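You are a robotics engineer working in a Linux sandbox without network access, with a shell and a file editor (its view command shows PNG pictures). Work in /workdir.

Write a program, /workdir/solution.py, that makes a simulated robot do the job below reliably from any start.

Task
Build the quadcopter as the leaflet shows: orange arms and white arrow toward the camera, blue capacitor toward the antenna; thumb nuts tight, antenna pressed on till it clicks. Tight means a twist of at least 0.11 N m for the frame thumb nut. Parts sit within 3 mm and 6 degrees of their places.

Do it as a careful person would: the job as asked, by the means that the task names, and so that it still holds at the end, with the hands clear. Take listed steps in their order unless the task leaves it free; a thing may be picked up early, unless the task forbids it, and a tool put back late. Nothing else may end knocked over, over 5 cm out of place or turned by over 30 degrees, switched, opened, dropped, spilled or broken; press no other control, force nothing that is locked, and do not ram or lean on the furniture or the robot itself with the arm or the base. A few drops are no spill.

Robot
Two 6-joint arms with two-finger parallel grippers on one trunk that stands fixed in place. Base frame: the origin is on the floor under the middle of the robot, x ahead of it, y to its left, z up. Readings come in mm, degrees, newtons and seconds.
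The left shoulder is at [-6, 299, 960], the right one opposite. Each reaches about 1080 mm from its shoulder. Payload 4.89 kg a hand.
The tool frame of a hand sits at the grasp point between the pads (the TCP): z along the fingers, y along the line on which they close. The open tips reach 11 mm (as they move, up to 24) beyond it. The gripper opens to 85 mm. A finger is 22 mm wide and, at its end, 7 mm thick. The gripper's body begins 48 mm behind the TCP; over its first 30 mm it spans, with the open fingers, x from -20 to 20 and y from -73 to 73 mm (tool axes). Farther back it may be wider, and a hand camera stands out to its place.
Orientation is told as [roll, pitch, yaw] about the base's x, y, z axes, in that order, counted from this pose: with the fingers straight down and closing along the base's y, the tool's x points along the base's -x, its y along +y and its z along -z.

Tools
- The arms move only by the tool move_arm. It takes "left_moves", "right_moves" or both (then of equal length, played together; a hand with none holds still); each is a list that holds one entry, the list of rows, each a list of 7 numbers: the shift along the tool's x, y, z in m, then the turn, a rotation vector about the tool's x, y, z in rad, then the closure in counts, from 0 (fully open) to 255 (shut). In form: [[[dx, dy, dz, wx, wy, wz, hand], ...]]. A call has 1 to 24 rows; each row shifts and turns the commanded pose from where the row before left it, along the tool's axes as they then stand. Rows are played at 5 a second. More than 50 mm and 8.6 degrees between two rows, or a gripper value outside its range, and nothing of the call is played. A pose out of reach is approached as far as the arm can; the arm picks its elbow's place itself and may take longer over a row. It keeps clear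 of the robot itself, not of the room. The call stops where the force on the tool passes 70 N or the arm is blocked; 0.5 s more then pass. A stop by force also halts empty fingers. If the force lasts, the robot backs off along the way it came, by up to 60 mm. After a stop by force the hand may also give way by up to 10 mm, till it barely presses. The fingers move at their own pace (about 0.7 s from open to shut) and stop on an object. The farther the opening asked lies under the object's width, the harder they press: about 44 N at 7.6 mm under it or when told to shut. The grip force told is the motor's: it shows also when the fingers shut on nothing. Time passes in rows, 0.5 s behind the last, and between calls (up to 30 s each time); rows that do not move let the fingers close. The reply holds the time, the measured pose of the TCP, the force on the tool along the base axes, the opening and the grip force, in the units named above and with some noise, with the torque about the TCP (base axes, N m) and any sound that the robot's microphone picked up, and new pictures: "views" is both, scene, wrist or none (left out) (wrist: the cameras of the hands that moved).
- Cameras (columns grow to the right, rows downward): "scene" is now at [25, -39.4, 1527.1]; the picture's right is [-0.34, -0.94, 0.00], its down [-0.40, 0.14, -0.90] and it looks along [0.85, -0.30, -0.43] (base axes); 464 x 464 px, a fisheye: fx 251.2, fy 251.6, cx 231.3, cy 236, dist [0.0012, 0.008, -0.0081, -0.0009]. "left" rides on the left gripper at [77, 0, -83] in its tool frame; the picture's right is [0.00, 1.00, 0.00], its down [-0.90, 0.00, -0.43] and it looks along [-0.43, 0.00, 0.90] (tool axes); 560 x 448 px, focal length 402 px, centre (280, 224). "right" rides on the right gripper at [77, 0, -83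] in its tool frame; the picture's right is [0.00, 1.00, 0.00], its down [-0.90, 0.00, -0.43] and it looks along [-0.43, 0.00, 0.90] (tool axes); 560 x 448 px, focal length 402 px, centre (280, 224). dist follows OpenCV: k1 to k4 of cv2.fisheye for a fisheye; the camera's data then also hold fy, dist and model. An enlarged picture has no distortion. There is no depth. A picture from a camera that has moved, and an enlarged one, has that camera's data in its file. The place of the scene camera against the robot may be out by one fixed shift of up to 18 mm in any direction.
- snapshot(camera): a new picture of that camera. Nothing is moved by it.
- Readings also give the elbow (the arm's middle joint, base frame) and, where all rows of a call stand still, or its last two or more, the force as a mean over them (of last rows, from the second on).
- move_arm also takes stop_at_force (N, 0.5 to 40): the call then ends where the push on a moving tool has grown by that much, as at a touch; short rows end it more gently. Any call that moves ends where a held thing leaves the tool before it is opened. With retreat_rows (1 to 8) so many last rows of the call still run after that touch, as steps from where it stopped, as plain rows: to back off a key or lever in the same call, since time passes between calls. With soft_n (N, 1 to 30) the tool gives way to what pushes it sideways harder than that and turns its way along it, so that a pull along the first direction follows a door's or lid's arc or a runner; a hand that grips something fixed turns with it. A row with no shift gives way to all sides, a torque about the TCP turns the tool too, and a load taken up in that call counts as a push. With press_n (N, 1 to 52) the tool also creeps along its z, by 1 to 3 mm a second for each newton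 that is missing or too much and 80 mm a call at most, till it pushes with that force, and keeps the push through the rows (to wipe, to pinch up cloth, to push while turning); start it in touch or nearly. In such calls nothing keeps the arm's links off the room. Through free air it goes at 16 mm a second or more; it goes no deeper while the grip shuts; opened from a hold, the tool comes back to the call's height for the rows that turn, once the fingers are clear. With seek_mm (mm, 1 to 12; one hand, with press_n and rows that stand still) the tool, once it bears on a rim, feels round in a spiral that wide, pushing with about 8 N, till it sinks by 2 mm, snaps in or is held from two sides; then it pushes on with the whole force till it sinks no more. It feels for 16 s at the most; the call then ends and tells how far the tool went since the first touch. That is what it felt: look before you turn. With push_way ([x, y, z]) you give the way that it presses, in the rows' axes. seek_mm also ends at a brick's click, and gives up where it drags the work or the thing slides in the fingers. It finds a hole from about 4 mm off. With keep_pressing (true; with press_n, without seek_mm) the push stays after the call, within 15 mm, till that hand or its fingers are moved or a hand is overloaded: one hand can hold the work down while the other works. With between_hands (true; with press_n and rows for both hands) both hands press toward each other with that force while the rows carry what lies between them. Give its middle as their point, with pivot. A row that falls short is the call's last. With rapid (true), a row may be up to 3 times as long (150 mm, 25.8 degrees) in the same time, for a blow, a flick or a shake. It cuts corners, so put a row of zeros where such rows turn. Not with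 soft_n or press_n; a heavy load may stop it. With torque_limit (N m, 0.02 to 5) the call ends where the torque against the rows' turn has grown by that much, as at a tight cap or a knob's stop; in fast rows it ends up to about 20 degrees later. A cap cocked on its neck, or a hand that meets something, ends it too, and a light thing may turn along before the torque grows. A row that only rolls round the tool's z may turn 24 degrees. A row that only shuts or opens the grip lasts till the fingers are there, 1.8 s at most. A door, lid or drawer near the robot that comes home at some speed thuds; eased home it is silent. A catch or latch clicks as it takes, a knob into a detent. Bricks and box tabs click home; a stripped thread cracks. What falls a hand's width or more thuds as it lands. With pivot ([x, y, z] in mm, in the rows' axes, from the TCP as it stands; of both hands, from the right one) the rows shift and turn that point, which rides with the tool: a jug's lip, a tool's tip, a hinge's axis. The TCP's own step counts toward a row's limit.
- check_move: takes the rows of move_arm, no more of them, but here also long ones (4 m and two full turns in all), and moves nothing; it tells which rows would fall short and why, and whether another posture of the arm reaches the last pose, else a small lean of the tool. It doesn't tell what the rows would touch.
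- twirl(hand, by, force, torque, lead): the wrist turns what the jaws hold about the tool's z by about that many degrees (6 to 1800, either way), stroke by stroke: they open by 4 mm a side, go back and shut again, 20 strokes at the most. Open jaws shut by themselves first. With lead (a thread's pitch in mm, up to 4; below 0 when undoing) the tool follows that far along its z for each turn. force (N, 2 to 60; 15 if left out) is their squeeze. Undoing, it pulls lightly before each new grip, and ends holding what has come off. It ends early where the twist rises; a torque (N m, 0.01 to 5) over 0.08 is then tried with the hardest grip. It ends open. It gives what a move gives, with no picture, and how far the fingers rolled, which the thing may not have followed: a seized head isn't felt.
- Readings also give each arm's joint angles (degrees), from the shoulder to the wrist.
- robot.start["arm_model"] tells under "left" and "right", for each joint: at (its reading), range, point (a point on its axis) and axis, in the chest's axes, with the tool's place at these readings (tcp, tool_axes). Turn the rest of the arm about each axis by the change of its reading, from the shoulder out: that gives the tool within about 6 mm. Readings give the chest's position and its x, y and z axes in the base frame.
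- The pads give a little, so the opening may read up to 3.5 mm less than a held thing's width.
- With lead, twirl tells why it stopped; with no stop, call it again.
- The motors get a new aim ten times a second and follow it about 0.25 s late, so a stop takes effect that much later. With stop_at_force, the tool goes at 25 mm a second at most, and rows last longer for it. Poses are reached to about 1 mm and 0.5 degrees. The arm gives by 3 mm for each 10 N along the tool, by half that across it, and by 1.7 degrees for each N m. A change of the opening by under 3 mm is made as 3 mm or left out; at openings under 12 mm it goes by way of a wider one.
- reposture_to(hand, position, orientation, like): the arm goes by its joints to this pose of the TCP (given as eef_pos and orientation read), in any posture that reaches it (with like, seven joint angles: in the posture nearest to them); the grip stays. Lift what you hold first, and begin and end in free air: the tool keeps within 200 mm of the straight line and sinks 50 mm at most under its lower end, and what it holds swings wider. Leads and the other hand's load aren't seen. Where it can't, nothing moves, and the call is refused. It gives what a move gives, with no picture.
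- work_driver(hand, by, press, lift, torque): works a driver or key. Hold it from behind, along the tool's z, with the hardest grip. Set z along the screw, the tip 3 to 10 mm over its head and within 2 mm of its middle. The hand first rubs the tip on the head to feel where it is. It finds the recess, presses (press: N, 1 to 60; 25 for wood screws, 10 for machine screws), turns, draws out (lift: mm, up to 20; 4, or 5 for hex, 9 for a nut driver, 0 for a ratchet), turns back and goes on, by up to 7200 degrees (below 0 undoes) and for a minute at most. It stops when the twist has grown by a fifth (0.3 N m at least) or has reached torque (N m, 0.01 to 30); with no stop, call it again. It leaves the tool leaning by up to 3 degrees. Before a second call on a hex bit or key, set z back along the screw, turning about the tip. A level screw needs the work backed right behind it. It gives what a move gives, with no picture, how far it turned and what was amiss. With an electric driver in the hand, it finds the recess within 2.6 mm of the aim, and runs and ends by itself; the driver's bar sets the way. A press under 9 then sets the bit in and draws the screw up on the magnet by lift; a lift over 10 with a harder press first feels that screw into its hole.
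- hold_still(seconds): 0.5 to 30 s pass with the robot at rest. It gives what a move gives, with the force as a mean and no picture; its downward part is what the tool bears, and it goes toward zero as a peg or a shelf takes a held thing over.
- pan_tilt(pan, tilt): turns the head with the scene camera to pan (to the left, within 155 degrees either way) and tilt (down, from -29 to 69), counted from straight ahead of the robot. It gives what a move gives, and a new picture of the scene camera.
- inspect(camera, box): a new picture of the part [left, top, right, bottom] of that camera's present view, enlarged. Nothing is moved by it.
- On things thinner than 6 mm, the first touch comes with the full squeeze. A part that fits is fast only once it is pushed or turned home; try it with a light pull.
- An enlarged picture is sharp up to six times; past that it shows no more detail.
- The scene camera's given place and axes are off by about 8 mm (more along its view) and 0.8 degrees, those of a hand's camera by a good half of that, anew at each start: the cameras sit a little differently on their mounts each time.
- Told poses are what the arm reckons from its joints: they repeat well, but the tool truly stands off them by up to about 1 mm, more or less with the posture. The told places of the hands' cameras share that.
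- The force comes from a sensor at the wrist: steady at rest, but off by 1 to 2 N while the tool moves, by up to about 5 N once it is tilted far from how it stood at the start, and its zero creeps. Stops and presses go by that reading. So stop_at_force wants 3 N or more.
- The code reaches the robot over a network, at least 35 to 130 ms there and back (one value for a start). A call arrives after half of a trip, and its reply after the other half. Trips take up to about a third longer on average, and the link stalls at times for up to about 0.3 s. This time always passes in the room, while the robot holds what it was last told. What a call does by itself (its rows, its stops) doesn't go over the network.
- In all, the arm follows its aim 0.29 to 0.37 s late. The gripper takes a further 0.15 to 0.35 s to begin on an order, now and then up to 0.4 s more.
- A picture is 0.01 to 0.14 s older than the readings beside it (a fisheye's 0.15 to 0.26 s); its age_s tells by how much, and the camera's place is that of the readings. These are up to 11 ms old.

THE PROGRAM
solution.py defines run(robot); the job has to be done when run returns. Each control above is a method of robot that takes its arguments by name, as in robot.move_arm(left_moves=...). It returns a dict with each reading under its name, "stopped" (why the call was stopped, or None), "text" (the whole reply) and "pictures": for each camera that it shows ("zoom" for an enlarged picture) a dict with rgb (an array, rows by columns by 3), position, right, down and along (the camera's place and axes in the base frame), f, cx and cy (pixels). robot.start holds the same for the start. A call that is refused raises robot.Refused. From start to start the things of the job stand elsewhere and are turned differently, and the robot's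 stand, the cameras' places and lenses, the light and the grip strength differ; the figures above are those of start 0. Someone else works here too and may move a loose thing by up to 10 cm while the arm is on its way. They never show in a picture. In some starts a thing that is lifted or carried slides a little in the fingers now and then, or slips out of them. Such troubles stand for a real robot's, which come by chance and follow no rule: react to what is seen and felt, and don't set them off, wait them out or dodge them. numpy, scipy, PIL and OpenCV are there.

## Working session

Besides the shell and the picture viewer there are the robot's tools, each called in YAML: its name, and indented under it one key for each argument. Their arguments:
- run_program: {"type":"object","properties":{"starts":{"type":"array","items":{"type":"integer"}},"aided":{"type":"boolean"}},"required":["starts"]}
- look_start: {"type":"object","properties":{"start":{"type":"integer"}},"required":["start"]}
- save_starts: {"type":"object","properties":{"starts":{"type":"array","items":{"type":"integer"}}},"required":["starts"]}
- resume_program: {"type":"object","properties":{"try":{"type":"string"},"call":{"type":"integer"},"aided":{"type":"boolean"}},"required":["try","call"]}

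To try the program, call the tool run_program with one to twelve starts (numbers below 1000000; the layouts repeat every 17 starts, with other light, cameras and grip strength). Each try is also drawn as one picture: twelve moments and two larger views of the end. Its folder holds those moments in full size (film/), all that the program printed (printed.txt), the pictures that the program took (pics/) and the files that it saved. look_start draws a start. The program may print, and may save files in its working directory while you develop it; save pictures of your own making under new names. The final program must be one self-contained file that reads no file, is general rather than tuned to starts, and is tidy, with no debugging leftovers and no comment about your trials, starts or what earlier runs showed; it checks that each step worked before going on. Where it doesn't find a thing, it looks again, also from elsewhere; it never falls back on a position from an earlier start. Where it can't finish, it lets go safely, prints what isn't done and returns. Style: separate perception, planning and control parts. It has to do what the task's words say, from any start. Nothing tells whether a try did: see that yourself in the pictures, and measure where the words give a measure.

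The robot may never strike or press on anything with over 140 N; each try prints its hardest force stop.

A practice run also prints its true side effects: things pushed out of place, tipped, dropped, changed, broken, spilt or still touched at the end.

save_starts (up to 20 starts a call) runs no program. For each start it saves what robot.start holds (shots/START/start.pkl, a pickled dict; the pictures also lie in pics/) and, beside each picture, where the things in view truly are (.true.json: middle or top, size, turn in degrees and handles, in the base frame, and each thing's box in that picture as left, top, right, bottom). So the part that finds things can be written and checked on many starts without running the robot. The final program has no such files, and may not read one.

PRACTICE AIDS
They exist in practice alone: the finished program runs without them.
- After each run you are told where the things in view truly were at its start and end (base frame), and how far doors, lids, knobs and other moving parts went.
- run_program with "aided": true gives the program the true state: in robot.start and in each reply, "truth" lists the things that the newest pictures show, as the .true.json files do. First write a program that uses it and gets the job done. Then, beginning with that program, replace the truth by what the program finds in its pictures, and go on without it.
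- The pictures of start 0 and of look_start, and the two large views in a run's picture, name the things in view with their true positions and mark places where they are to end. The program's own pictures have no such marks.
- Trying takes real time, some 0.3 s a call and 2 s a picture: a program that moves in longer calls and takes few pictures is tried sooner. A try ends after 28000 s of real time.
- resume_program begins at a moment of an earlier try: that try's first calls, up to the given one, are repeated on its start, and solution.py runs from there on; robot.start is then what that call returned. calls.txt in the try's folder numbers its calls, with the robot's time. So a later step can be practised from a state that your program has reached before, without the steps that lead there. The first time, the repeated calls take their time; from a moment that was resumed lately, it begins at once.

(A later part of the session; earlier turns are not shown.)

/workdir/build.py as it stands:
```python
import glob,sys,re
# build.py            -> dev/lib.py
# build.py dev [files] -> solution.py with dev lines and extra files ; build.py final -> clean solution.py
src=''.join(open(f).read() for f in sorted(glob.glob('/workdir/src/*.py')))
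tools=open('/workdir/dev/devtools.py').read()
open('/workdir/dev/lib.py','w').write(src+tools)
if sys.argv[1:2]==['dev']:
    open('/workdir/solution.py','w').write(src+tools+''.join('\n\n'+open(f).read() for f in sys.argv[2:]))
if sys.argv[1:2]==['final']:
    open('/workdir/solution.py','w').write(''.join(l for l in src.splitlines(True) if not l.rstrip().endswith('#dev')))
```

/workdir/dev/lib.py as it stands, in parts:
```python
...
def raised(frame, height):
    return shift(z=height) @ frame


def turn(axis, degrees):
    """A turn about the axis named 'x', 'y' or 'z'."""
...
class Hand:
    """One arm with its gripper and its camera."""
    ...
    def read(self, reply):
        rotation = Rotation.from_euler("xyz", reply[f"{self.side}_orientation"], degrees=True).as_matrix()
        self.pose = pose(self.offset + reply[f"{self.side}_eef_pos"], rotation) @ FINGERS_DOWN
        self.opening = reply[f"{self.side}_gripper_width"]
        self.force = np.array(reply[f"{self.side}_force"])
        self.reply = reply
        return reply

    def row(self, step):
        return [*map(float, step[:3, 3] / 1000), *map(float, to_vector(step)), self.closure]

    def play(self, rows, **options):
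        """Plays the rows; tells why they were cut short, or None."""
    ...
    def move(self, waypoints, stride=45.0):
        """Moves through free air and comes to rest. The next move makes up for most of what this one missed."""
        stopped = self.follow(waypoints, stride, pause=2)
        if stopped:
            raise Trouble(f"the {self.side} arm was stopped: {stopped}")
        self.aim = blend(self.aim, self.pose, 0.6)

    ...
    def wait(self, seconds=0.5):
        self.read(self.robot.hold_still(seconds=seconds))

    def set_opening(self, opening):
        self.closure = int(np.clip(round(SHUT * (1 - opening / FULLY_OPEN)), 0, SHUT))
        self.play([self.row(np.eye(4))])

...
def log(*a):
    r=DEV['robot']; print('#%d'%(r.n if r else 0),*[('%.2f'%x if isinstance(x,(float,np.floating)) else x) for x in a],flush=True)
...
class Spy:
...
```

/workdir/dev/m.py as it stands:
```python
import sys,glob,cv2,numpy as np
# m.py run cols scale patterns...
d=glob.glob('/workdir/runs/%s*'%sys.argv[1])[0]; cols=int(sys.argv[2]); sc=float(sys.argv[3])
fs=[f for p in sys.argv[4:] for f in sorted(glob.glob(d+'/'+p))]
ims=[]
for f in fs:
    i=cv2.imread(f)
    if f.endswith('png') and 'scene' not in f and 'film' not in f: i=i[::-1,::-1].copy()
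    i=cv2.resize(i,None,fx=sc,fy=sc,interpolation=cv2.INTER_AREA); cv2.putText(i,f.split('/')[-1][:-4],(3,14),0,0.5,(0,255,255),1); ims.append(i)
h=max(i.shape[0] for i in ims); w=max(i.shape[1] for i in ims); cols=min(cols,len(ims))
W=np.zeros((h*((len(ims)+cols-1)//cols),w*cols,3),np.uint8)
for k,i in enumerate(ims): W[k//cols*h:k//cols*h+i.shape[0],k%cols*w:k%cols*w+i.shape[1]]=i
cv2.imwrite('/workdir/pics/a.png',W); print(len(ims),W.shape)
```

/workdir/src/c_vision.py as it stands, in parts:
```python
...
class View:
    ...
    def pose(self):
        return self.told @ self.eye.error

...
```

```bash
cd /workdir && cut -c1-170 runs/013_start0/printed.txt | grep -v "truth\|   miss\|feel 2.50 False" | head -70; python3 dev/m.py 013 5 0.65 'o*take1*' 'o*held*' 'o*hover*'
```

```text
#0 === step 8 standoff
#0 plan right True 1.28 (761.00 -511.00 744.00 y-15.00 l0.00) (824.49 -237.69 758.73 y-60.04 l0.12) 1.95
#5 take standoff (761.74 -510.55 744.06 y-15.14 l0.08) 0.98 114.87 grip [0.00 0.00 -37.59 | 0.00 0.00 0.00] 1.28
#7  down False [-0.54 0.31 0.25 | -0.15 0.14 -0.24] [1.  0.1 0.2]
#8  shut 10.50 [-0.72 0.04 0.05 | -0.05 -0.06 -0.14] [ 0.4 -0.2  0.3]
#10  held 10.50 [0.36 0.07 -1.13 | -0.08 0.09 0.00] [ 0.41  0.12 -1.13] [0.21] 1.00 31.23 [ 0.4  0.2 -1.4]
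#12  drone (845.60 -270.04 739.76 y90.11 l0.10) [-0.32 -0.17 -0.45 | -0.01 -0.02 0.15] 0.82 809.46
#15  hover drone [-0.17 0.14 0.01 | -0.13 0.14 0.17] 0.79 317.27 part [0.10 0.07 0.00 | -0.07 0.00 -0.00] 0.89 21.65
#20    lined up 4 [0.02 0.41]
#21  feel 33.50 False at 33.12 [-0.29 0.24 33.23 | 0.25 0.01 -0.22] [0.3 0.4 0.7]
#23  feel -4 True at 0.82 [-0.30 -0.00 0.92 | 0.25 0.01 -0.22] [1.  0.3 0.2]
#25 === step 9 standoff
#25 plan right True 1.31 (736.00 -604.00 740.00 y-30.00 l0.00) (866.30 -238.05 758.19 y75.28 l0.16) 1.10
#30 take standoff (737.27 -604.50 740.13 y-30.07 l0.08) 0.97 115.04 grip [0.00 0.00 -37.59 | 0.00 0.00 0.00] 1.31
#32  down False [-0.34 0.88 -0.59 | 0.04 -0.07 -0.07] [1.1 0.3 0.2]
#33  shut 10.80 [-0.39 0.79 -0.49 | 0.04 -0.07 -0.07] [1.4 0.3 0.4]
#35  held 10.80 [-0.00 0.06 -0.69 | -0.09 0.08 0.01] [ 0.05  0.13 -0.69] [0.24] 0.89 32.28 [ 1.1  0.1 -0.2]
#37  drone (845.40 -269.84 740.14 y90.19 l0.18) [0.37 0.06 0.37 | 0.10 0.01 -0.10] 0.78 760.19
#40  hover drone [0.07 -0.21 0.04 | 0.05 0.01 0.50] 0.76 303.79 part [0.05 -0.13 -0.04 | -0.07 0.01 0.00] 0.94 28.13
#41    lined up 0 [ 0.01 -0.13]
#42  feel 33.50 False at 33.51 [-0.30 -0.40 33.65 | -0.26 -0.14 0.24] [0.8 0.1 0.2]
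#44  feel -4 True at 0.31 [0.13 -0.04 0.45 | -0.26 -0.14 0.24] [0.9 0.4 0.3]
#46 === step 10 standoff
#46 plan right True 2.07 (860.00 -616.00 744.00 y-30.00 l0.00) (867.04 -301.46 758.73 y-59.31 l0.21) 0.84
#51 take standoff (860.30 -616.45 744.18 y-30.08 l0.10) 1.00 116.31 grip [0.00 0.00 -43.59 | 0.00 0.00 0.00] 2.07
#53  down False [-0.40 0.47 0.00 | 0.14 0.01 -0.08] [ 0.5  0.8 -0.2]
#54  shut 10.50 [-0.45 0.38 0.10 | -0.36 0.11 -0.08] [0.1 0.2 0.3]
#56  held 10.50 [-0.12 -0.12 -0.44 | 0.10 0.11 0.01] [-0.03 -0.19 -0.44] [0.17] 0.97 39.35 [ 1.1  0.1 -0.6]
#58  drone (845.79 -269.93 739.95 y90.07 l0.29) [-0.16 -0.17 -0.23 | 0.13 -0.02 -0.62] 0.77 802.32
#61  hover drone [-0.09 0.19 0.13 | -0.07 0.01 -0.17] 0.91 325.57 part [-0.04 0.17 -0.11 | 0.02 0.01 0.00] 0.87 29.57
#65    lined up 3 [-0.26 -0.34]
#66  feel 33.50 False at 33.26 [0.03 -0.50 33.23 | 0.15 0.17 -0.18] [1.3 0.3 0.2]
#68  feel -4 True at 0.26 [0.13 -0.05 0.23 | 0.45 -0.23 -0.18] [0.8 0.6 0.2]
#70 === step 11 standoff
#70 plan right True 2.08 (802.00 -575.00 744.00 y-15.00 l0.00) (824.60 -301.92 758.74 y59.90 l0.24) 0.60
#75 take standoff (802.30 -575.21 744.17 y-15.01 l0.07) 1.00 116.04 grip [0.00 0.00 -43.59 | 0.00 0.00 0.00] 2.08
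#77  down False [-0.34 0.09 0.46 | 0.25 -0.06 -0.31] [0.2 0.8 0.3]
#78  shut 10.80 [-0.36 -0.00 0.46 | 0.25 -0.06 -0.31] [0.5 0.5 0.2]
#80  held 10.80 [0.08 0.23 0.18 | 0.15 0.09 -0.00] [0.15 0.12 0.18] [0.11] 0.94 41.47 [ 1.3  0.1 -0.6]
#82  drone (845.39 -270.08 740.72 y90.08 l0.25) [-0.07 0.22 0.63 | 0.07 -0.15 0.17] 0.75 891.32
#85  hover drone [0.12 0.01 -0.03 | 0.02 0.05 -0.04] 0.78 421.85 part [-0.04 -0.01 -0.04 | 0.08 0.01 -0.00] 0.95 33.93
#86    lined up 0 [-0.24  0.34]
#87  feel 33.50 False at 33.24 [-0.12 0.01 33.11 | -0.38 0.06 -0.04] [0.4 0.3 0.3]
#89  feel -4 True at -0.26 [-0.09 -0.31 -0.39 | -0.28 0.06 -0.04] [1.  0.4 0.4]
#91 === step 12 top plate
#91 plan right True 0.78 (866.00 -691.00 753.02 y-2.00 l0.00) (845.59 -269.90 787.19 y90.04 l0.27) 0.47
#96 take top plate (867.19 -691.26 753.37 y-1.78 l0.06) 0.73 1215.37 grip [0.00 0.00 -18.69 | 0.00 0.00 0.00] 0.78
#98  down False [0.51 -0.20 0.56 | -0.08 0.24 0.12] [ 0.5  0.2 -0.1]
#99  shut 58.00 [0.50 -0.30 0.56 | -0.18 0.24 0.12] [ 0.7  0.1 -0.3]
#101  held 58.00 [-0.04 0.34 -0.27 | 0.48 0.13 0.01] [ 0.01  0.19 -0.27] [-0.1] 0.91 542.05 [ 0.6  0.  -0.7]
#103  drone (845.03 -270.24 740.74 y90.09 l0.33) [-0.29 0.34 0.05 | 0.05 0.01 0.06] 0.66 566.92
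#106  hover drone [0.39 -0.27 0.02 | -0.00 -0.00 0.05] 0.56 71.46 part [0.04 -0.14 0.03 | 0.11 -0.12 0.01] 0.86 373.85
#112    lined up 5 [-0.34  0.46]
#113  feel 5.50 False at 5.18 [-0.78 -0.17 5.18 | -0.40 -0.21 -0.04] [ 0.2  1.5 -0.2]
#115  feel -4 True at -0.42 [-0.80 -0.20 -0.42 | -0.40 -0.11 -0.04] [ 0.9 -0.2  0.8]
#117 === step 13 thumb nut
#117 plan right True 0.00 (791.00 -475.00 744.05 y0.00 l0.00) (824.49 -237.83 789.84 y0.14 l0.33) 1.84
#122 take thumb nut (791.51 -475.18 744.16 y0.13 l0.00) 0.98 146.82 grip [0.00 0.00 -27.52 | 0.00 0.00 0.00] 0.00
#124  down False [-0.24 -0.25 0.31 | -0.00 0.10 0.23] [ 0.7 -0.2  0.4]
#125  shut 16.80 [-0.14 -0.25 0.31 | 0.20 -0.40 -0.27] [ 0.6 -0.5  0.4]
#127  held 16.80 [-0.07 0.15 -0.01 | -0.01 0.02 0.00] [-0.06  0.16 -0.01] [-0.07] 0.98 49.11 [ 0.4 -0.4 -0.3]
#129  drone (845.18 -269.84 740.77 y90.11 l0.43) [0.01 0.12 0.00 | 0.11 -0.10 -0.03] 0.72 827.85
#132  hover drone [-0.50 0.18 0.06 | 0.02 0.01 -0.17] 0.87 501.95 part [-0.01 -0.07 0.04 | -0.01 0.01 -0.00] 0.99 48.19
#134    lined up 1 [0.28 0.18]
#135  feel 3 True at 3.36 [-0.14 0.13 3.19 | -0.09 -0.42 0.19] [ 0.6 -1.3  0.1]
18 (1164, 1820, 3)
```

View /workdir/pics/a.png

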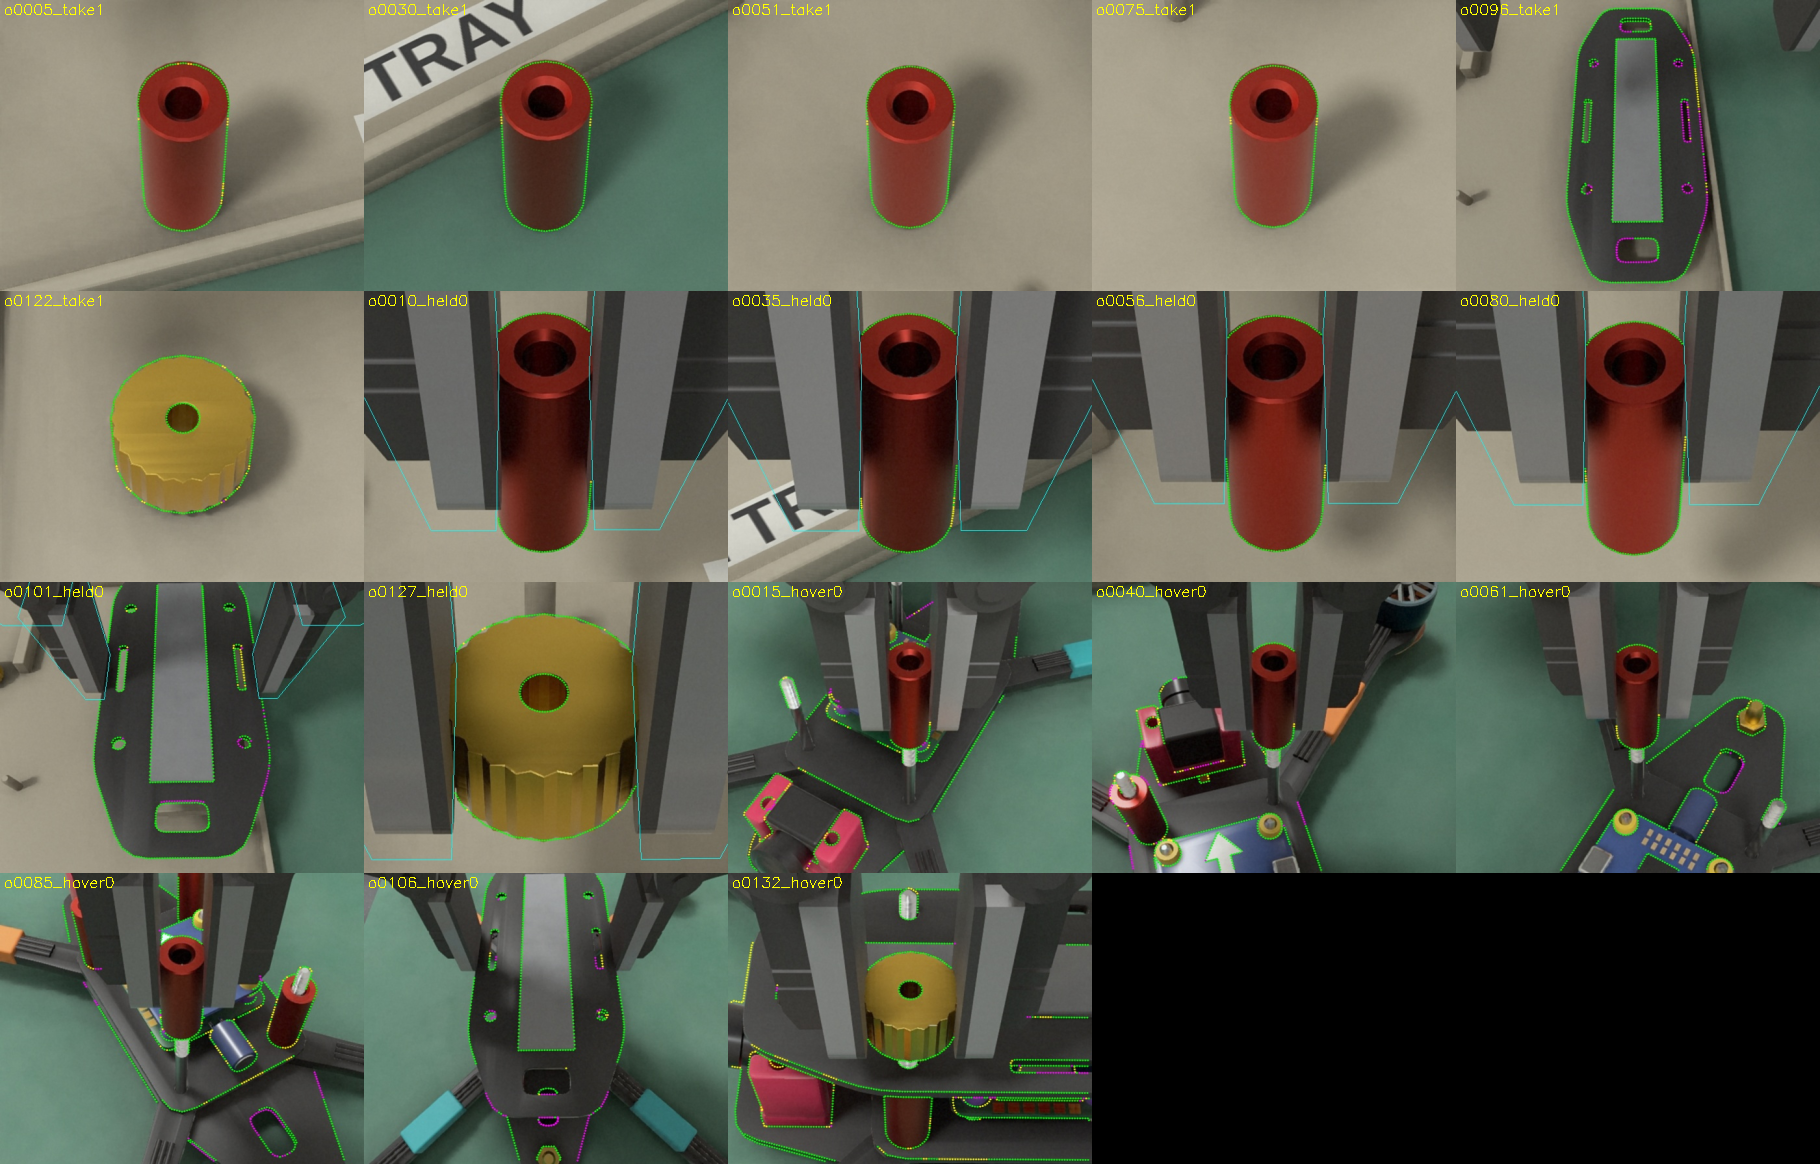

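```bash
cd /workdir && cat > dev/x3.py <<'E'
def run(robot):
    robot=Spy(robot); R=Hand(robot,'right'); R.closure=255
    log(R.pose[:3,3],robot.start['right_joint angles'])
    for i in range(3):
        r=R.read(robot.twirl(hand='right',by=1080,lead=0.7,torque=0.14))
        log({k:v for k,v in r.items() if k not in('pictures','truth','text') and not k.startswith(('left','chest'))}); log(r['text'][:600])
        r=robot.inspect(camera='right',box=[180,220,380,380]); log([(t['name'],t['centre'],t['yaw']) for t in r['truth'] if 'nut' in t['name'] or 'bottom' in t['name']])
E
python3 build.py dev dev/x3.py; tail -1 runs/013_start0/calls.txt
```

```text
363 623.7 s move_arm
```

resume_program:
  try: "013_start0"
  call: 363
  aided: true

```text
start 0: the program ran to its end; ended at 782 s after 6 calls; force stops 0; side effects: none; picture: runs/014_start0/film.png
truly, at the start (base frame, mm): bottom plate middle [908.0, -248.0, 767.0], turned 100.0 degrees; orange motor arm middle [727.0, 145.0, 763.0], turned 55.0 degrees; standoff middle [761.0, -511.0, 758.0], turned 23.0 degrees; orange motor arm middle [883.0, -1.0, 769.0], turned -91.0 degrees; standoff middle [860.0, -616.0, 758.0], turned 143.0 degrees; teal motor arm middle [833.0, 0.0, 769.0], turned -91.0 degrees; standoff middle [736.0, -604.0, 754.0], turned 167.0 degrees; teal motor arm middle [933.0, -2.0, 769.0], turned -91.0 degrees; standoff middle [802.0, -575.0, 758.0], turned 1.0 degrees; clamp plate middle [781.0, -703.0, 770.0], turned -147.0 degrees; speed controller board middle [885.0, -487.0, 749.0], turned -90.0 degrees; nose camera middle [811.0, 126.0, 757.0], turned -91.0 degrees; top plate middle [866.0, -691.0, 755.0], turned -2.0 degrees; frame thumb nut middle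 [791.0, -475.0, 750.0], turned -90.0 degrees; frame thumb nut middle [897.0, -588.0, 750.0], turned 162.0 degrees; tail antenna middle [897.0, 129.0, 780.0], turned -91.0 degrees
truly, at the end (base frame, mm): bottom plate middle [843.0, -279.0, 767.0], turned 85.0 degrees; orange motor arm middle [903.0, -207.0, 765.0], turned 43.0 degrees; standoff middle [825.0, -238.0, 772.0], turned -23.0 degrees; orange motor arm middle [792.0, -202.0, 765.0], turned 133.0 degrees; teal motor arm middle [896.0, -341.0, 765.0], turned -47.0 degrees; teal motor arm middle [784.0, -335.0, 765.0], turned -137.0 degrees; standoff middle [820.0, -301.0, 772.0], turned 70.0 degrees; clamp plate middle [843.0, -271.0, 768.0], turned -95.0 degrees; speed controller board middle [843.0, -279.0, 766.0], turned 85.0 degrees; flight controller board middle [844.0, -271.0, 773.0], turned 85.0 degrees; nose camera middle [849.0, -206.0, 764.0], turned 85.0 degrees; top plate middle [843.0, -271.0, 788.0], turned 85.0 degrees; frame thumb nut middle [826.0, -237.0, 795.0], turned -116.0 degrees; tail antenna middle [897.0, 129.0, 780.0], turned -91.0 degrees; arm tray middle [851.0, 37.0, 747.0], turned -91.0 degrees; quadcopter leaflet middle [1135.0, -231.0, 873.0], turned -81.0 degrees
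('bottom plate', [844.0, -278.0, 767.0], 89.0), ('frame thumb nut', [824.0, -238.0, 797.0], -60.0)]
#3 {'stopped': None, 'time': 747.3, 'right_eef_pos': [825.5, -238.2, 819.7], 'right_orientation': [0.0, 0.0, -150.8], 'right_force': [0.3, 0.2, -0.1], 'right_mean force': [0.05, 0.28, -0.16], 'right_wrist_torque': [0.01, 0.05, -0.04], 'right_gripper_width': 26.0, 'right_grip_force': 0.2, 'right_joint angles': [3.5, 49.6, 0.0, 66.7, 116.3, 90.0, 154.3], 'right_elbow': [382.8, -392.9, 1235.0], 'head pan, tilt': [-19.6, 25.3], 'fingers rolled': 900.0, 'strokes': 6}
#3 time: 747.3
left_eef_pos: [500.1, 419.6, 1018.8]
left_orientation: [0.0, 0.1, 0.0]
left_force: [0.7, -0.3, -0.4]
left_mean force: [0.47, -0.3, -0.15]
left_wrist_torque: [0.06, 0.11, -0.01]
left_gripper_width: 85.2
left_grip_force: 0.1
left_joint angles: [-17.7, -7.2, 0.0, 115.2, 107.8, 90.0, -17.7]
left_elbow: [10.9, 396.9, 1382.1]
right_eef_pos: [825.5, -238.2, 819.7]
right_orientation: [0.0, 0.0, -150.8]
right_force: [0.3, 0.2, -0.1]
right_mean force: [0.05, 0.28, -0.16]
right_wrist_torque: [0.01, 0.05, -0.04]
right_gripper_width: 26.0
right_grip_force: 0.2
right_joint angles: [3.5, 49.6, 0.
#4 [('bottom plate', [843.0, -279.0, 767.0], 87.0), ('frame thumb nut', [824.0, -238.0, 795.0], 119.0)]
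#5 {'stopped': 'the twist at the wrist rose to the torque asked for', 'time': 781.7, 'right_eef_pos': [825.5, -237.6, 819.3], 'right_orientation': [0.2, 0.4, -25.2], 'right_force': [0.1, -0.1, -0.6], 'right_mean force': [0.07, -0.24, -0.48], 'right_wrist_torque': [0.04, 0.04, -0.03], 'right_gripper_width': 26.0, 'right_grip_force': 0.1, 'right_joint angles': [3.5, 49.8, 0.0, 66.4, 115.9, 89.7, 28.7], 'right_elbow': [382.8, -392.9, 1235.0], 'head pan, tilt': [-19.6, 25.3], 'fingers rolled': 204.0, 'strokes': 4}
#5 time: 781.7
left_eef_pos: [500.1, 419.6, 1018.8]
left_orientation: [0.0, 0.1, 0.0]
left_force: [0.1, -0.7, -0.6]
left_mean force: [0.2, -0.41, -0.45]
left_wrist_torque: [0.11, 0.02, -0.02]
left_gripper_width: 85.2
left_grip_force: 0.0
left_joint angles: [-17.7, -7.2, 0.0, 115.2, 107.9, 90.0, -17.7]
left_elbow: [10.9, 396.9, 1382.1]
right_eef_pos: [825.5, -237.6, 819.3]
right_orientation: [0.2, 0.4, -25.2]
right_force: [0.1, -0.1, -0.6]
right_mean force: [0.07, -0.24, -0.48]
right_wrist_torque: [0.04, 0.04, -0.03]
right_gripper_width: 26.0
right_grip_force: 0.1
right_joint angles: [3.5, 49.8, 0
#6 [('bottom plate', [843.0, -279.0, 767.0], 85.0), ('frame thumb nut', [826.0, -237.0, 795.0], -116.0)]
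```

```bash
cd /workdir && cut -c1-1000 runs/014_start0/printed.txt | grep -v "^left\|^chest"
```

```text
#0 [ 823.6 -238.3  820.3] [3.7, 49.2, 0.0, 67.5, 117.1, 90.4, 3.3]
#1 {'stopped': None, 'time': 686.3, 'right_eef_pos': [823.2, -238.8, 818.1], 'right_orientation': [-0.4, -0.6, -150.3], 'right_force': [1.2, -0.4, -0.3], 'right_mean force': [1.03, -0.24, -0.35], 'right_wrist_torque': [0.08, 0.18, -0.02], 'right_gripper_width': 26.0, 'right_grip_force': 0.0, 'right_joint angles': [3.5, 49.7, 0.0, 66.5, 115.6, 89.9, 153.7], 'right_elbow': [382.8, -392.9, 1235.0], 'head pan, tilt': [-19.6, 25.3], 'fingers rolled': 1050.0, 'strokes': 7}
#1 time: 686.3
right_eef_pos: [823.2, -238.8, 818.1]
right_orientation: [-0.4, -0.6, -150.3]
right_force: [1.2, -0.4, -0.3]
right_mean force: [1.03, -0.24, -0.35]
right_wrist_torque: [0.08, 0.18, -0.02]
right_gripper_width: 26.0
right_grip_force: 0.0
right_joint angles: [3.5, 49.7
#2 [('bottom plate', [844.0, -278.0, 767.0], 89.0), ('frame thumb nut', [824.0, -238.0, 797.0], -60.0)]
#3 {'stopped': None, 'time': 747.3, 'right_eef_pos': [825.5, -238.2, 819.7], 'right_orientation': [0.0, 0.0, -150.8], 'right_force': [0.3, 0.2, -0.1], 'right_mean force': [0.05, 0.28, -0.16], 'right_wrist_torque': [0.01, 0.05, -0.04], 'right_gripper_width': 26.0, 'right_grip_force': 0.2, 'right_joint angles': [3.5, 49.6, 0.0, 66.7, 116.3, 90.0, 154.3], 'right_elbow': [382.8, -392.9, 1235.0], 'head pan, tilt': [-19.6, 25.3], 'fingers rolled': 900.0, 'strokes': 6}
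#3 time: 747.3
right_eef_pos: [825.5, -238.2, 819.7]
right_orientation: [0.0, 0.0, -150.8]
right_force: [0.3, 0.2, -0.1]
right_mean force: [0.05, 0.28, -0.16]
right_wrist_torque: [0.01, 0.05, -0.04]
right_gripper_width: 26.0
right_grip_force: 0.2
right_joint angles: [3.5, 49.6, 0.
#4 [('bottom plate', [843.0, -279.0, 767.0], 87.0), ('frame thumb nut', [824.0, -238.0, 795.0], 119.0)]
#5 {'stopped': 'the twist at the wrist rose to the torque asked for', 'time': 781.7, 'right_eef_pos': [825.5, -237.6, 819.3], 'right_orientation': [0.2, 0.4, -25.2], 'right_force': [0.1, -0.1, -0.6], 'right_mean force': [0.07, -0.24, -0.48], 'right_wrist_torque': [0.04, 0.04, -0.03], 'right_gripper_width': 26.0, 'right_grip_force': 0.1, 'right_joint angles': [3.5, 49.8, 0.0, 66.4, 115.9, 89.7, 28.7], 'right_elbow': [382.8, -392.9, 1235.0], 'head pan, tilt': [-19.6, 25.3], 'fingers rolled': 204.0, 'strokes': 4}
#5 time: 781.7
right_eef_pos: [825.5, -237.6, 819.3]
right_orientation: [0.2, 0.4, -25.2]
right_force: [0.1, -0.1, -0.6]
right_mean force: [0.07, -0.24, -0.48]
right_wrist_torque: [0.04, 0.04, -0.03]
right_gripper_width: 26.0
right_grip_force: 0.1
right_joint angles: [3.5, 49.8, 0
#6 [('bottom plate', [843.0, -279.0, 767.0], 85.0), ('frame thumb nut', [826.0, -237.0, 795.0], -116.0)]
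```

```bash
cd /workdir && cat > dev/x3.py <<'E'
def run(robot):
    robot=Spy(robot); R=Hand(robot,'right'); R.closure=177
    def st(tag,pic=False):
        R.wait(0.6); r=R.reply; t=''
        if pic:
            q=robot.inspect(camera='right',box=[180,220,380,380]); t=[(t['centre'],t['yaw']) for t in q['truth'] if 'nut' in t['name'] or 'bottom' in t['name']]
        log(tag,r['right_eef_pos'],r['right_orientation'][2],r['right_mean force'],r['right_wrist_torque'],r['right_gripper_width'],t)
    st('open'); R.move([raised(R.aim,-2)]); st('open'); R.set_opening(0); st('shut',True)
    for i in range(22):
        s=R.play([R.row(turn('z',1))]*3,press_n=12,keep_pressing=True); 
        if s or 'sound' in R.reply['text']: log(s,R.reply['text'][-200:])
        st('turn',i%3==2)
    R.set_opening(26); st('open',True)
E
python3 build.py dev dev/x3.py; tail -1 runs/014_start0/calls.txt
```

```text
369 781.8 s inspect
```

resume_program:
  try: "014_start0"
  call: 369
  aided: true

```text
start 0: the program ran to its end; ended at 847 s after 60 calls; force stops 0; side effects: quad roof is still touched; picture: runs/015_start0/film.png
truly, at the start (base frame, mm): bottom plate middle [908.0, -248.0, 767.0], turned 100.0 degrees; orange motor arm middle [727.0, 145.0, 763.0], turned 55.0 degrees; standoff middle [761.0, -511.0, 758.0], turned 23.0 degrees; orange motor arm middle [883.0, -1.0, 769.0], turned -91.0 degrees; standoff middle [860.0, -616.0, 758.0], turned 143.0 degrees; teal motor arm middle [833.0, 0.0, 769.0], turned -91.0 degrees; standoff middle [736.0, -604.0, 754.0], turned 167.0 degrees; teal motor arm middle [933.0, -2.0, 769.0], turned -91.0 degrees; standoff middle [802.0, -575.0, 758.0], turned 1.0 degrees; clamp plate middle [781.0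, -703.0, 770.0], turned -147.0 degrees; speed controller board middle [885.0, -487.0, 749.0], turned -90.0 degrees; nose camera middle [811.0, 126.0, 757.0], turned -91.0 degrees; top plate middle [866.0, -691.0, 755.0], turned -2.0 degrees; frame thumb nut middle [791.0, -475.0, 750.0], turned -90.0 degrees; frame thumb nut middle [897.0, -588.0, 750.0], turned 162.0 degrees; tail antenna middle [897.0, 129.0, 780.0], turned -91.0 degrees
truly, at the end (base frame, mm): bottom plate middle [843.0, -279.0, 767.0], turned 84.0 degrees; orange motor arm middle [904.0, -208.0, 765.0], turned 42.0 degrees; standoff middle [826.0, -237.0, 772.0], turned -24.0 degrees; orange motor arm middle [793.0, -201.0, 765.0], turned 132.0 degrees; teal motor arm middle [895.0, -342.0, 765.0], turned -48.0 degrees; teal motor arm middle [783.0, -334.0, 765.0], turned -138.0 degrees; standoff middle [820.0, -301.0, 772.0], turned 70.0 degrees; clamp plate middle [844.0, -271.0, 768.0], turned -96.0 degrees; speed controller board middle [843.0, -279.0, 766.0], turned 84.0 degrees; nose camera middle [850.0, -206.0, 764.0], turned 84.0 degrees; top plate middle [843.0, -271.0, 788.0], turned 84.0 degrees; frame thumb nut middle [826.0, -237.0, 795.0], turned -167.0 degrees; arm tray middle [851.0, 37.0, 747.0], turned -91.0 degrees; quadcopter leaflet middle [1135.0, -231.0, 873.0], turned -81.0 degrees
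]
#8 turn [825.6, -237.3, 817.5] -27.80 [-3.27, -0.87, 12.47] [0.0, 0.14, 0.03] 16.80 
#10 turn [825.7, -237.3, 817.4] -30.80 [-3.23, -0.44, 11.76] [-0.04, 0.09, 0.03] 17.20 
#13 turn [825.8, -237.2, 817.4] -33.90 [-3.16, -1.29, 11.58] [0.02, 0.12, 0.06] 17.20 [([843.0, -279.0, 767.0], 85.0), ([826.0, -237.0, 795.0], -123.0)]
#15 turn [826.0, -237.2, 817.4] -36.90 [-3.33, -1.15, 12.88] [0.08, 0.07, 0.04] 17.20 
#17 turn [826.0, -237.0, 817.3] -40.10 [-2.83, -0.72, 11.61] [-0.03, 0.17, 0.04] 17.20 
#20 turn [825.9, -237.0, 817.2] -42.90 [0.15, -1.49, 11.25] [0.01, 0.11, 0.07] 17.20 [([843.0, -279.0, 767.0], 85.0), ([826.0, -237.0, 795.0], -132.0)]
#22 turn [826.0, -236.9, 817.2] -45.90 [0.14, -1.35, 11.71] [0.0, 0.13, 0.04] 17.20 
#24 turn [826.0, -236.9, 817.1] -49.00 [1.15, -0.38, 11.2] [0.06, 0.21, 0.1] 17.20 
#27 turn [826.1, -236.9, 817.1] -51.90 [-2.77, -0.64, 11.43] [-0.03, 0.07, 0.07] 17.20 [([843.0, -278.0, 767.0], 84.0), ([826.0, -237.0, 795.0], -140.0)]
#29 turn [826.1, -237.0, 817.0] -54.80 [0.92, 1.49, 12.77] [-0.05, 0.06, 0.07] 17.20 
#31 turn [826.2, -236.9, 817.0] -57.80 [0.72, 0.62, 12.84] [0.0, 0.06, 0.09] 17.20 
#34 turn [826.2, -236.9, 816.9] -60.80 [-0.08, 0.23, 11.94] [0.17, -0.12, 0.09] 17.20 [([843.0, -279.0, 767.0], 84.0), ([826.0, -237.0, 795.0], -148.0)]
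#36 turn [826.2, -236.9, 816.8] -63.90 [0.66, 0.76, 12.9] [0.02, 0.01, 0.08] 17.20 
#38 turn [826.2, -236.9, 816.8] -66.80 [0.75, 0.62, 11.96] [0.02, 0.0, 0.14] 17.20 
#41 turn [826.3, -236.9, 816.6] -69.60 [1.04, 0.48, 12.85] [0.1, 0.11, 0.12] 17.20 [([843.0, -279.0, 767.0], 84.0), ([826.0, -237.0, 795.0], -156.0)]
#43 turn [826.4, -236.9, 816.6] -72.90 [1.22, 1.03, 12.95] [0.04, 0.05, 0.11] 17.50 
#45 turn [826.4, -237.0, 816.5] -75.50 [1.14, 1.21, 11.86] [0.0, 0.05, 0.13] 17.50 
#48 turn [826.4, -237.0, 816.5] -78.80 [-0.09, 0.86, 12.59] [0.03, -0.13, 0.17] 17.50 [([843.0, -279.0, 767.0], 84.0), ([826.0, -237.0, 795.0], -164.0)]
#50 turn [826.4, -236.9, 816.3] -81.80 [0.32, 0.79, 12.35] [0.03, 0.03, 0.13] 17.50 
#52 turn [826.4, -237.0, 816.1] -84.70 [0.69, 0.87, 12.53] [0.01, 0.03, 0.15] 18.00 
#55 turn [826.3, -237.1, 816.2] -87.70 [0.97, 1.06, 12.58] [0.0, 0.09, 0.13] 18.00 [([843.0, -279.0, 767.0], 84.0), ([826.0, -237.0, 795.0], -166.0)]
#57 turn [826.3, -237.0, 815.9] -91.00 [-0.55, -1.38, 12.61] [0.04, 0.05, 0.13] 18.00 
#60 open [826.5, -237.3, 812.7] -91.00 [0.23, 0.03, 7.14] [-0.05, -0.09, 0.01] 26.50 [([843.0, -279.0, 767.0], 84.0), ([826.0, -237.0, 795.0], -167.0)]
```

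```bash
cd /workdir; cut -c1-200 runs/015_start0/printed.txt | head -50
```

```text
#1 open [825.4, -237.6, 819.3] -25.20 [0.09, -0.22, -0.49] [0.07, 0.04, -0.03] 26.00 
#3 open [825.5, -237.3, 817.5] -25.20 [0.01, -0.36, -0.48] [0.07, 0.03, 0.0] 26.00 
#6 shut [825.5, -237.4, 817.5] -25.10 [-0.11, -0.49, -0.37] [0.04, 0.0, -0.01] 17.20 [([843.0, -279.0, 767.0], 85.0), ([826.0, -237.0, 795.0], -116.0)]
#8 turn [825.6, -237.3, 817.5] -27.80 [-3.27, -0.87, 12.47] [0.0, 0.14, 0.03] 16.80 
#10 turn [825.7, -237.3, 817.4] -30.80 [-3.23, -0.44, 11.76] [-0.04, 0.09, 0.03] 17.20 
#13 turn [825.8, -237.2, 817.4] -33.90 [-3.16, -1.29, 11.58] [0.02, 0.12, 0.06] 17.20 [([843.0, -279.0, 767.0], 85.0), ([826.0, -237.0, 795.0], -123.0)]
#15 turn [826.0, -237.2, 817.4] -36.90 [-3.33, -1.15, 12.88] [0.08, 0.07, 0.04] 17.20 
#17 turn [826.0, -237.0, 817.3] -40.10 [-2.83, -0.72, 11.61] [-0.03, 0.17, 0.04] 17.20 
#20 turn [825.9, -237.0, 817.2] -42.90 [0.15, -1.49, 11.25] [0.01, 0.11, 0.07] 17.20 [([843.0, -279.0, 767.0], 85.0), ([826.0, -237.0, 795.0], -132.0)]
#22 turn [826.0, -236.9, 817.2] -45.90 [0.14, -1.35, 11.71] [0.0, 0.13, 0.04] 17.20 
#24 turn [826.0, -236.9, 817.1] -49.00 [1.15, -0.38, 11.2] [0.06, 0.21, 0.1] 17.20 
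#27 turn [826.1, -236.9, 817.1] -51.90 [-2.77, -0.64, 11.43] [-0.03, 0.07, 0.07] 17.20 [([843.0, -278.0, 767.0], 84.0), ([826.0, -237.0, 795.0], -140.0)]
#29 turn [826.1, -237.0, 817.0] -54.80 [0.92, 1.49, 12.77] [-0.05, 0.06, 0.07] 17.20 
#31 turn [826.2, -236.9, 817.0] -57.80 [0.72, 0.62, 12.84] [0.0, 0.06, 0.09] 17.20 
#34 turn [826.2, -236.9, 816.9] -60.80 [-0.08, 0.23, 11.94] [0.17, -0.12, 0.09] 17.20 [([843.0, -279.0, 767.0], 84.0), ([826.0, -237.0, 795.0], -148.0)]
#36 turn [826.2, -236.9, 816.8] -63.90 [0.66, 0.76, 12.9] [0.02, 0.01, 0.08] 17.20 
#38 turn [826.2, -236.9, 816.8] -66.80 [0.75, 0.62, 11.96] [0.02, 0.0, 0.14] 17.20 
#41 turn [826.3, -236.9, 816.6] -69.60 [1.04, 0.48, 12.85] [0.1, 0.11, 0.12] 17.20 [([843.0, -279.0, 767.0], 84.0), ([826.0, -237.0, 795.0], -156.0)]
#43 turn [826.4, -236.9, 816.6] -72.90 [1.22, 1.03, 12.95] [0.04, 0.05, 0.11] 17.50 
#45 turn [826.4, -237.0, 816.5] -75.50 [1.14, 1.21, 11.86] [0.0, 0.05, 0.13] 17.50 
#48 turn [826.4, -237.0, 816.5] -78.80 [-0.09, 0.86, 12.59] [0.03, -0.13, 0.17] 17.50 [([843.0, -279.0, 767.0], 84.0), ([826.0, -237.0, 795.0], -164.0)]
#50 turn [826.4, -236.9, 816.3] -81.80 [0.32, 0.79, 12.35] [0.03, 0.03, 0.13] 17.50 
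#52 turn [826.4, -237.0, 816.1] -84.70 [0.69, 0.87, 12.53] [0.01, 0.03, 0.15] 18.00 
#55 turn [826.3, -237.1, 816.2] -87.70 [0.97, 1.06, 12.58] [0.0, 0.09, 0.13] 18.00 [([843.0, -279.0, 767.0], 84.0), ([826.0, -237.0, 795.0], -166.0)]
#57 turn [826.3, -237.0, 815.9] -91.00 [-0.55, -1.38, 12.61] [0.04, 0.05, 0.13] 18.00 
#60 open [826.5, -237.3, 812.7] -91.00 [0.23, 0.03, 7.14] [-0.05, -0.09, 0.01] 26.50 [([843.0, -279.0, 767.0], 84.0), ([826.0, -237.0, 795.0], -167.0)]
```

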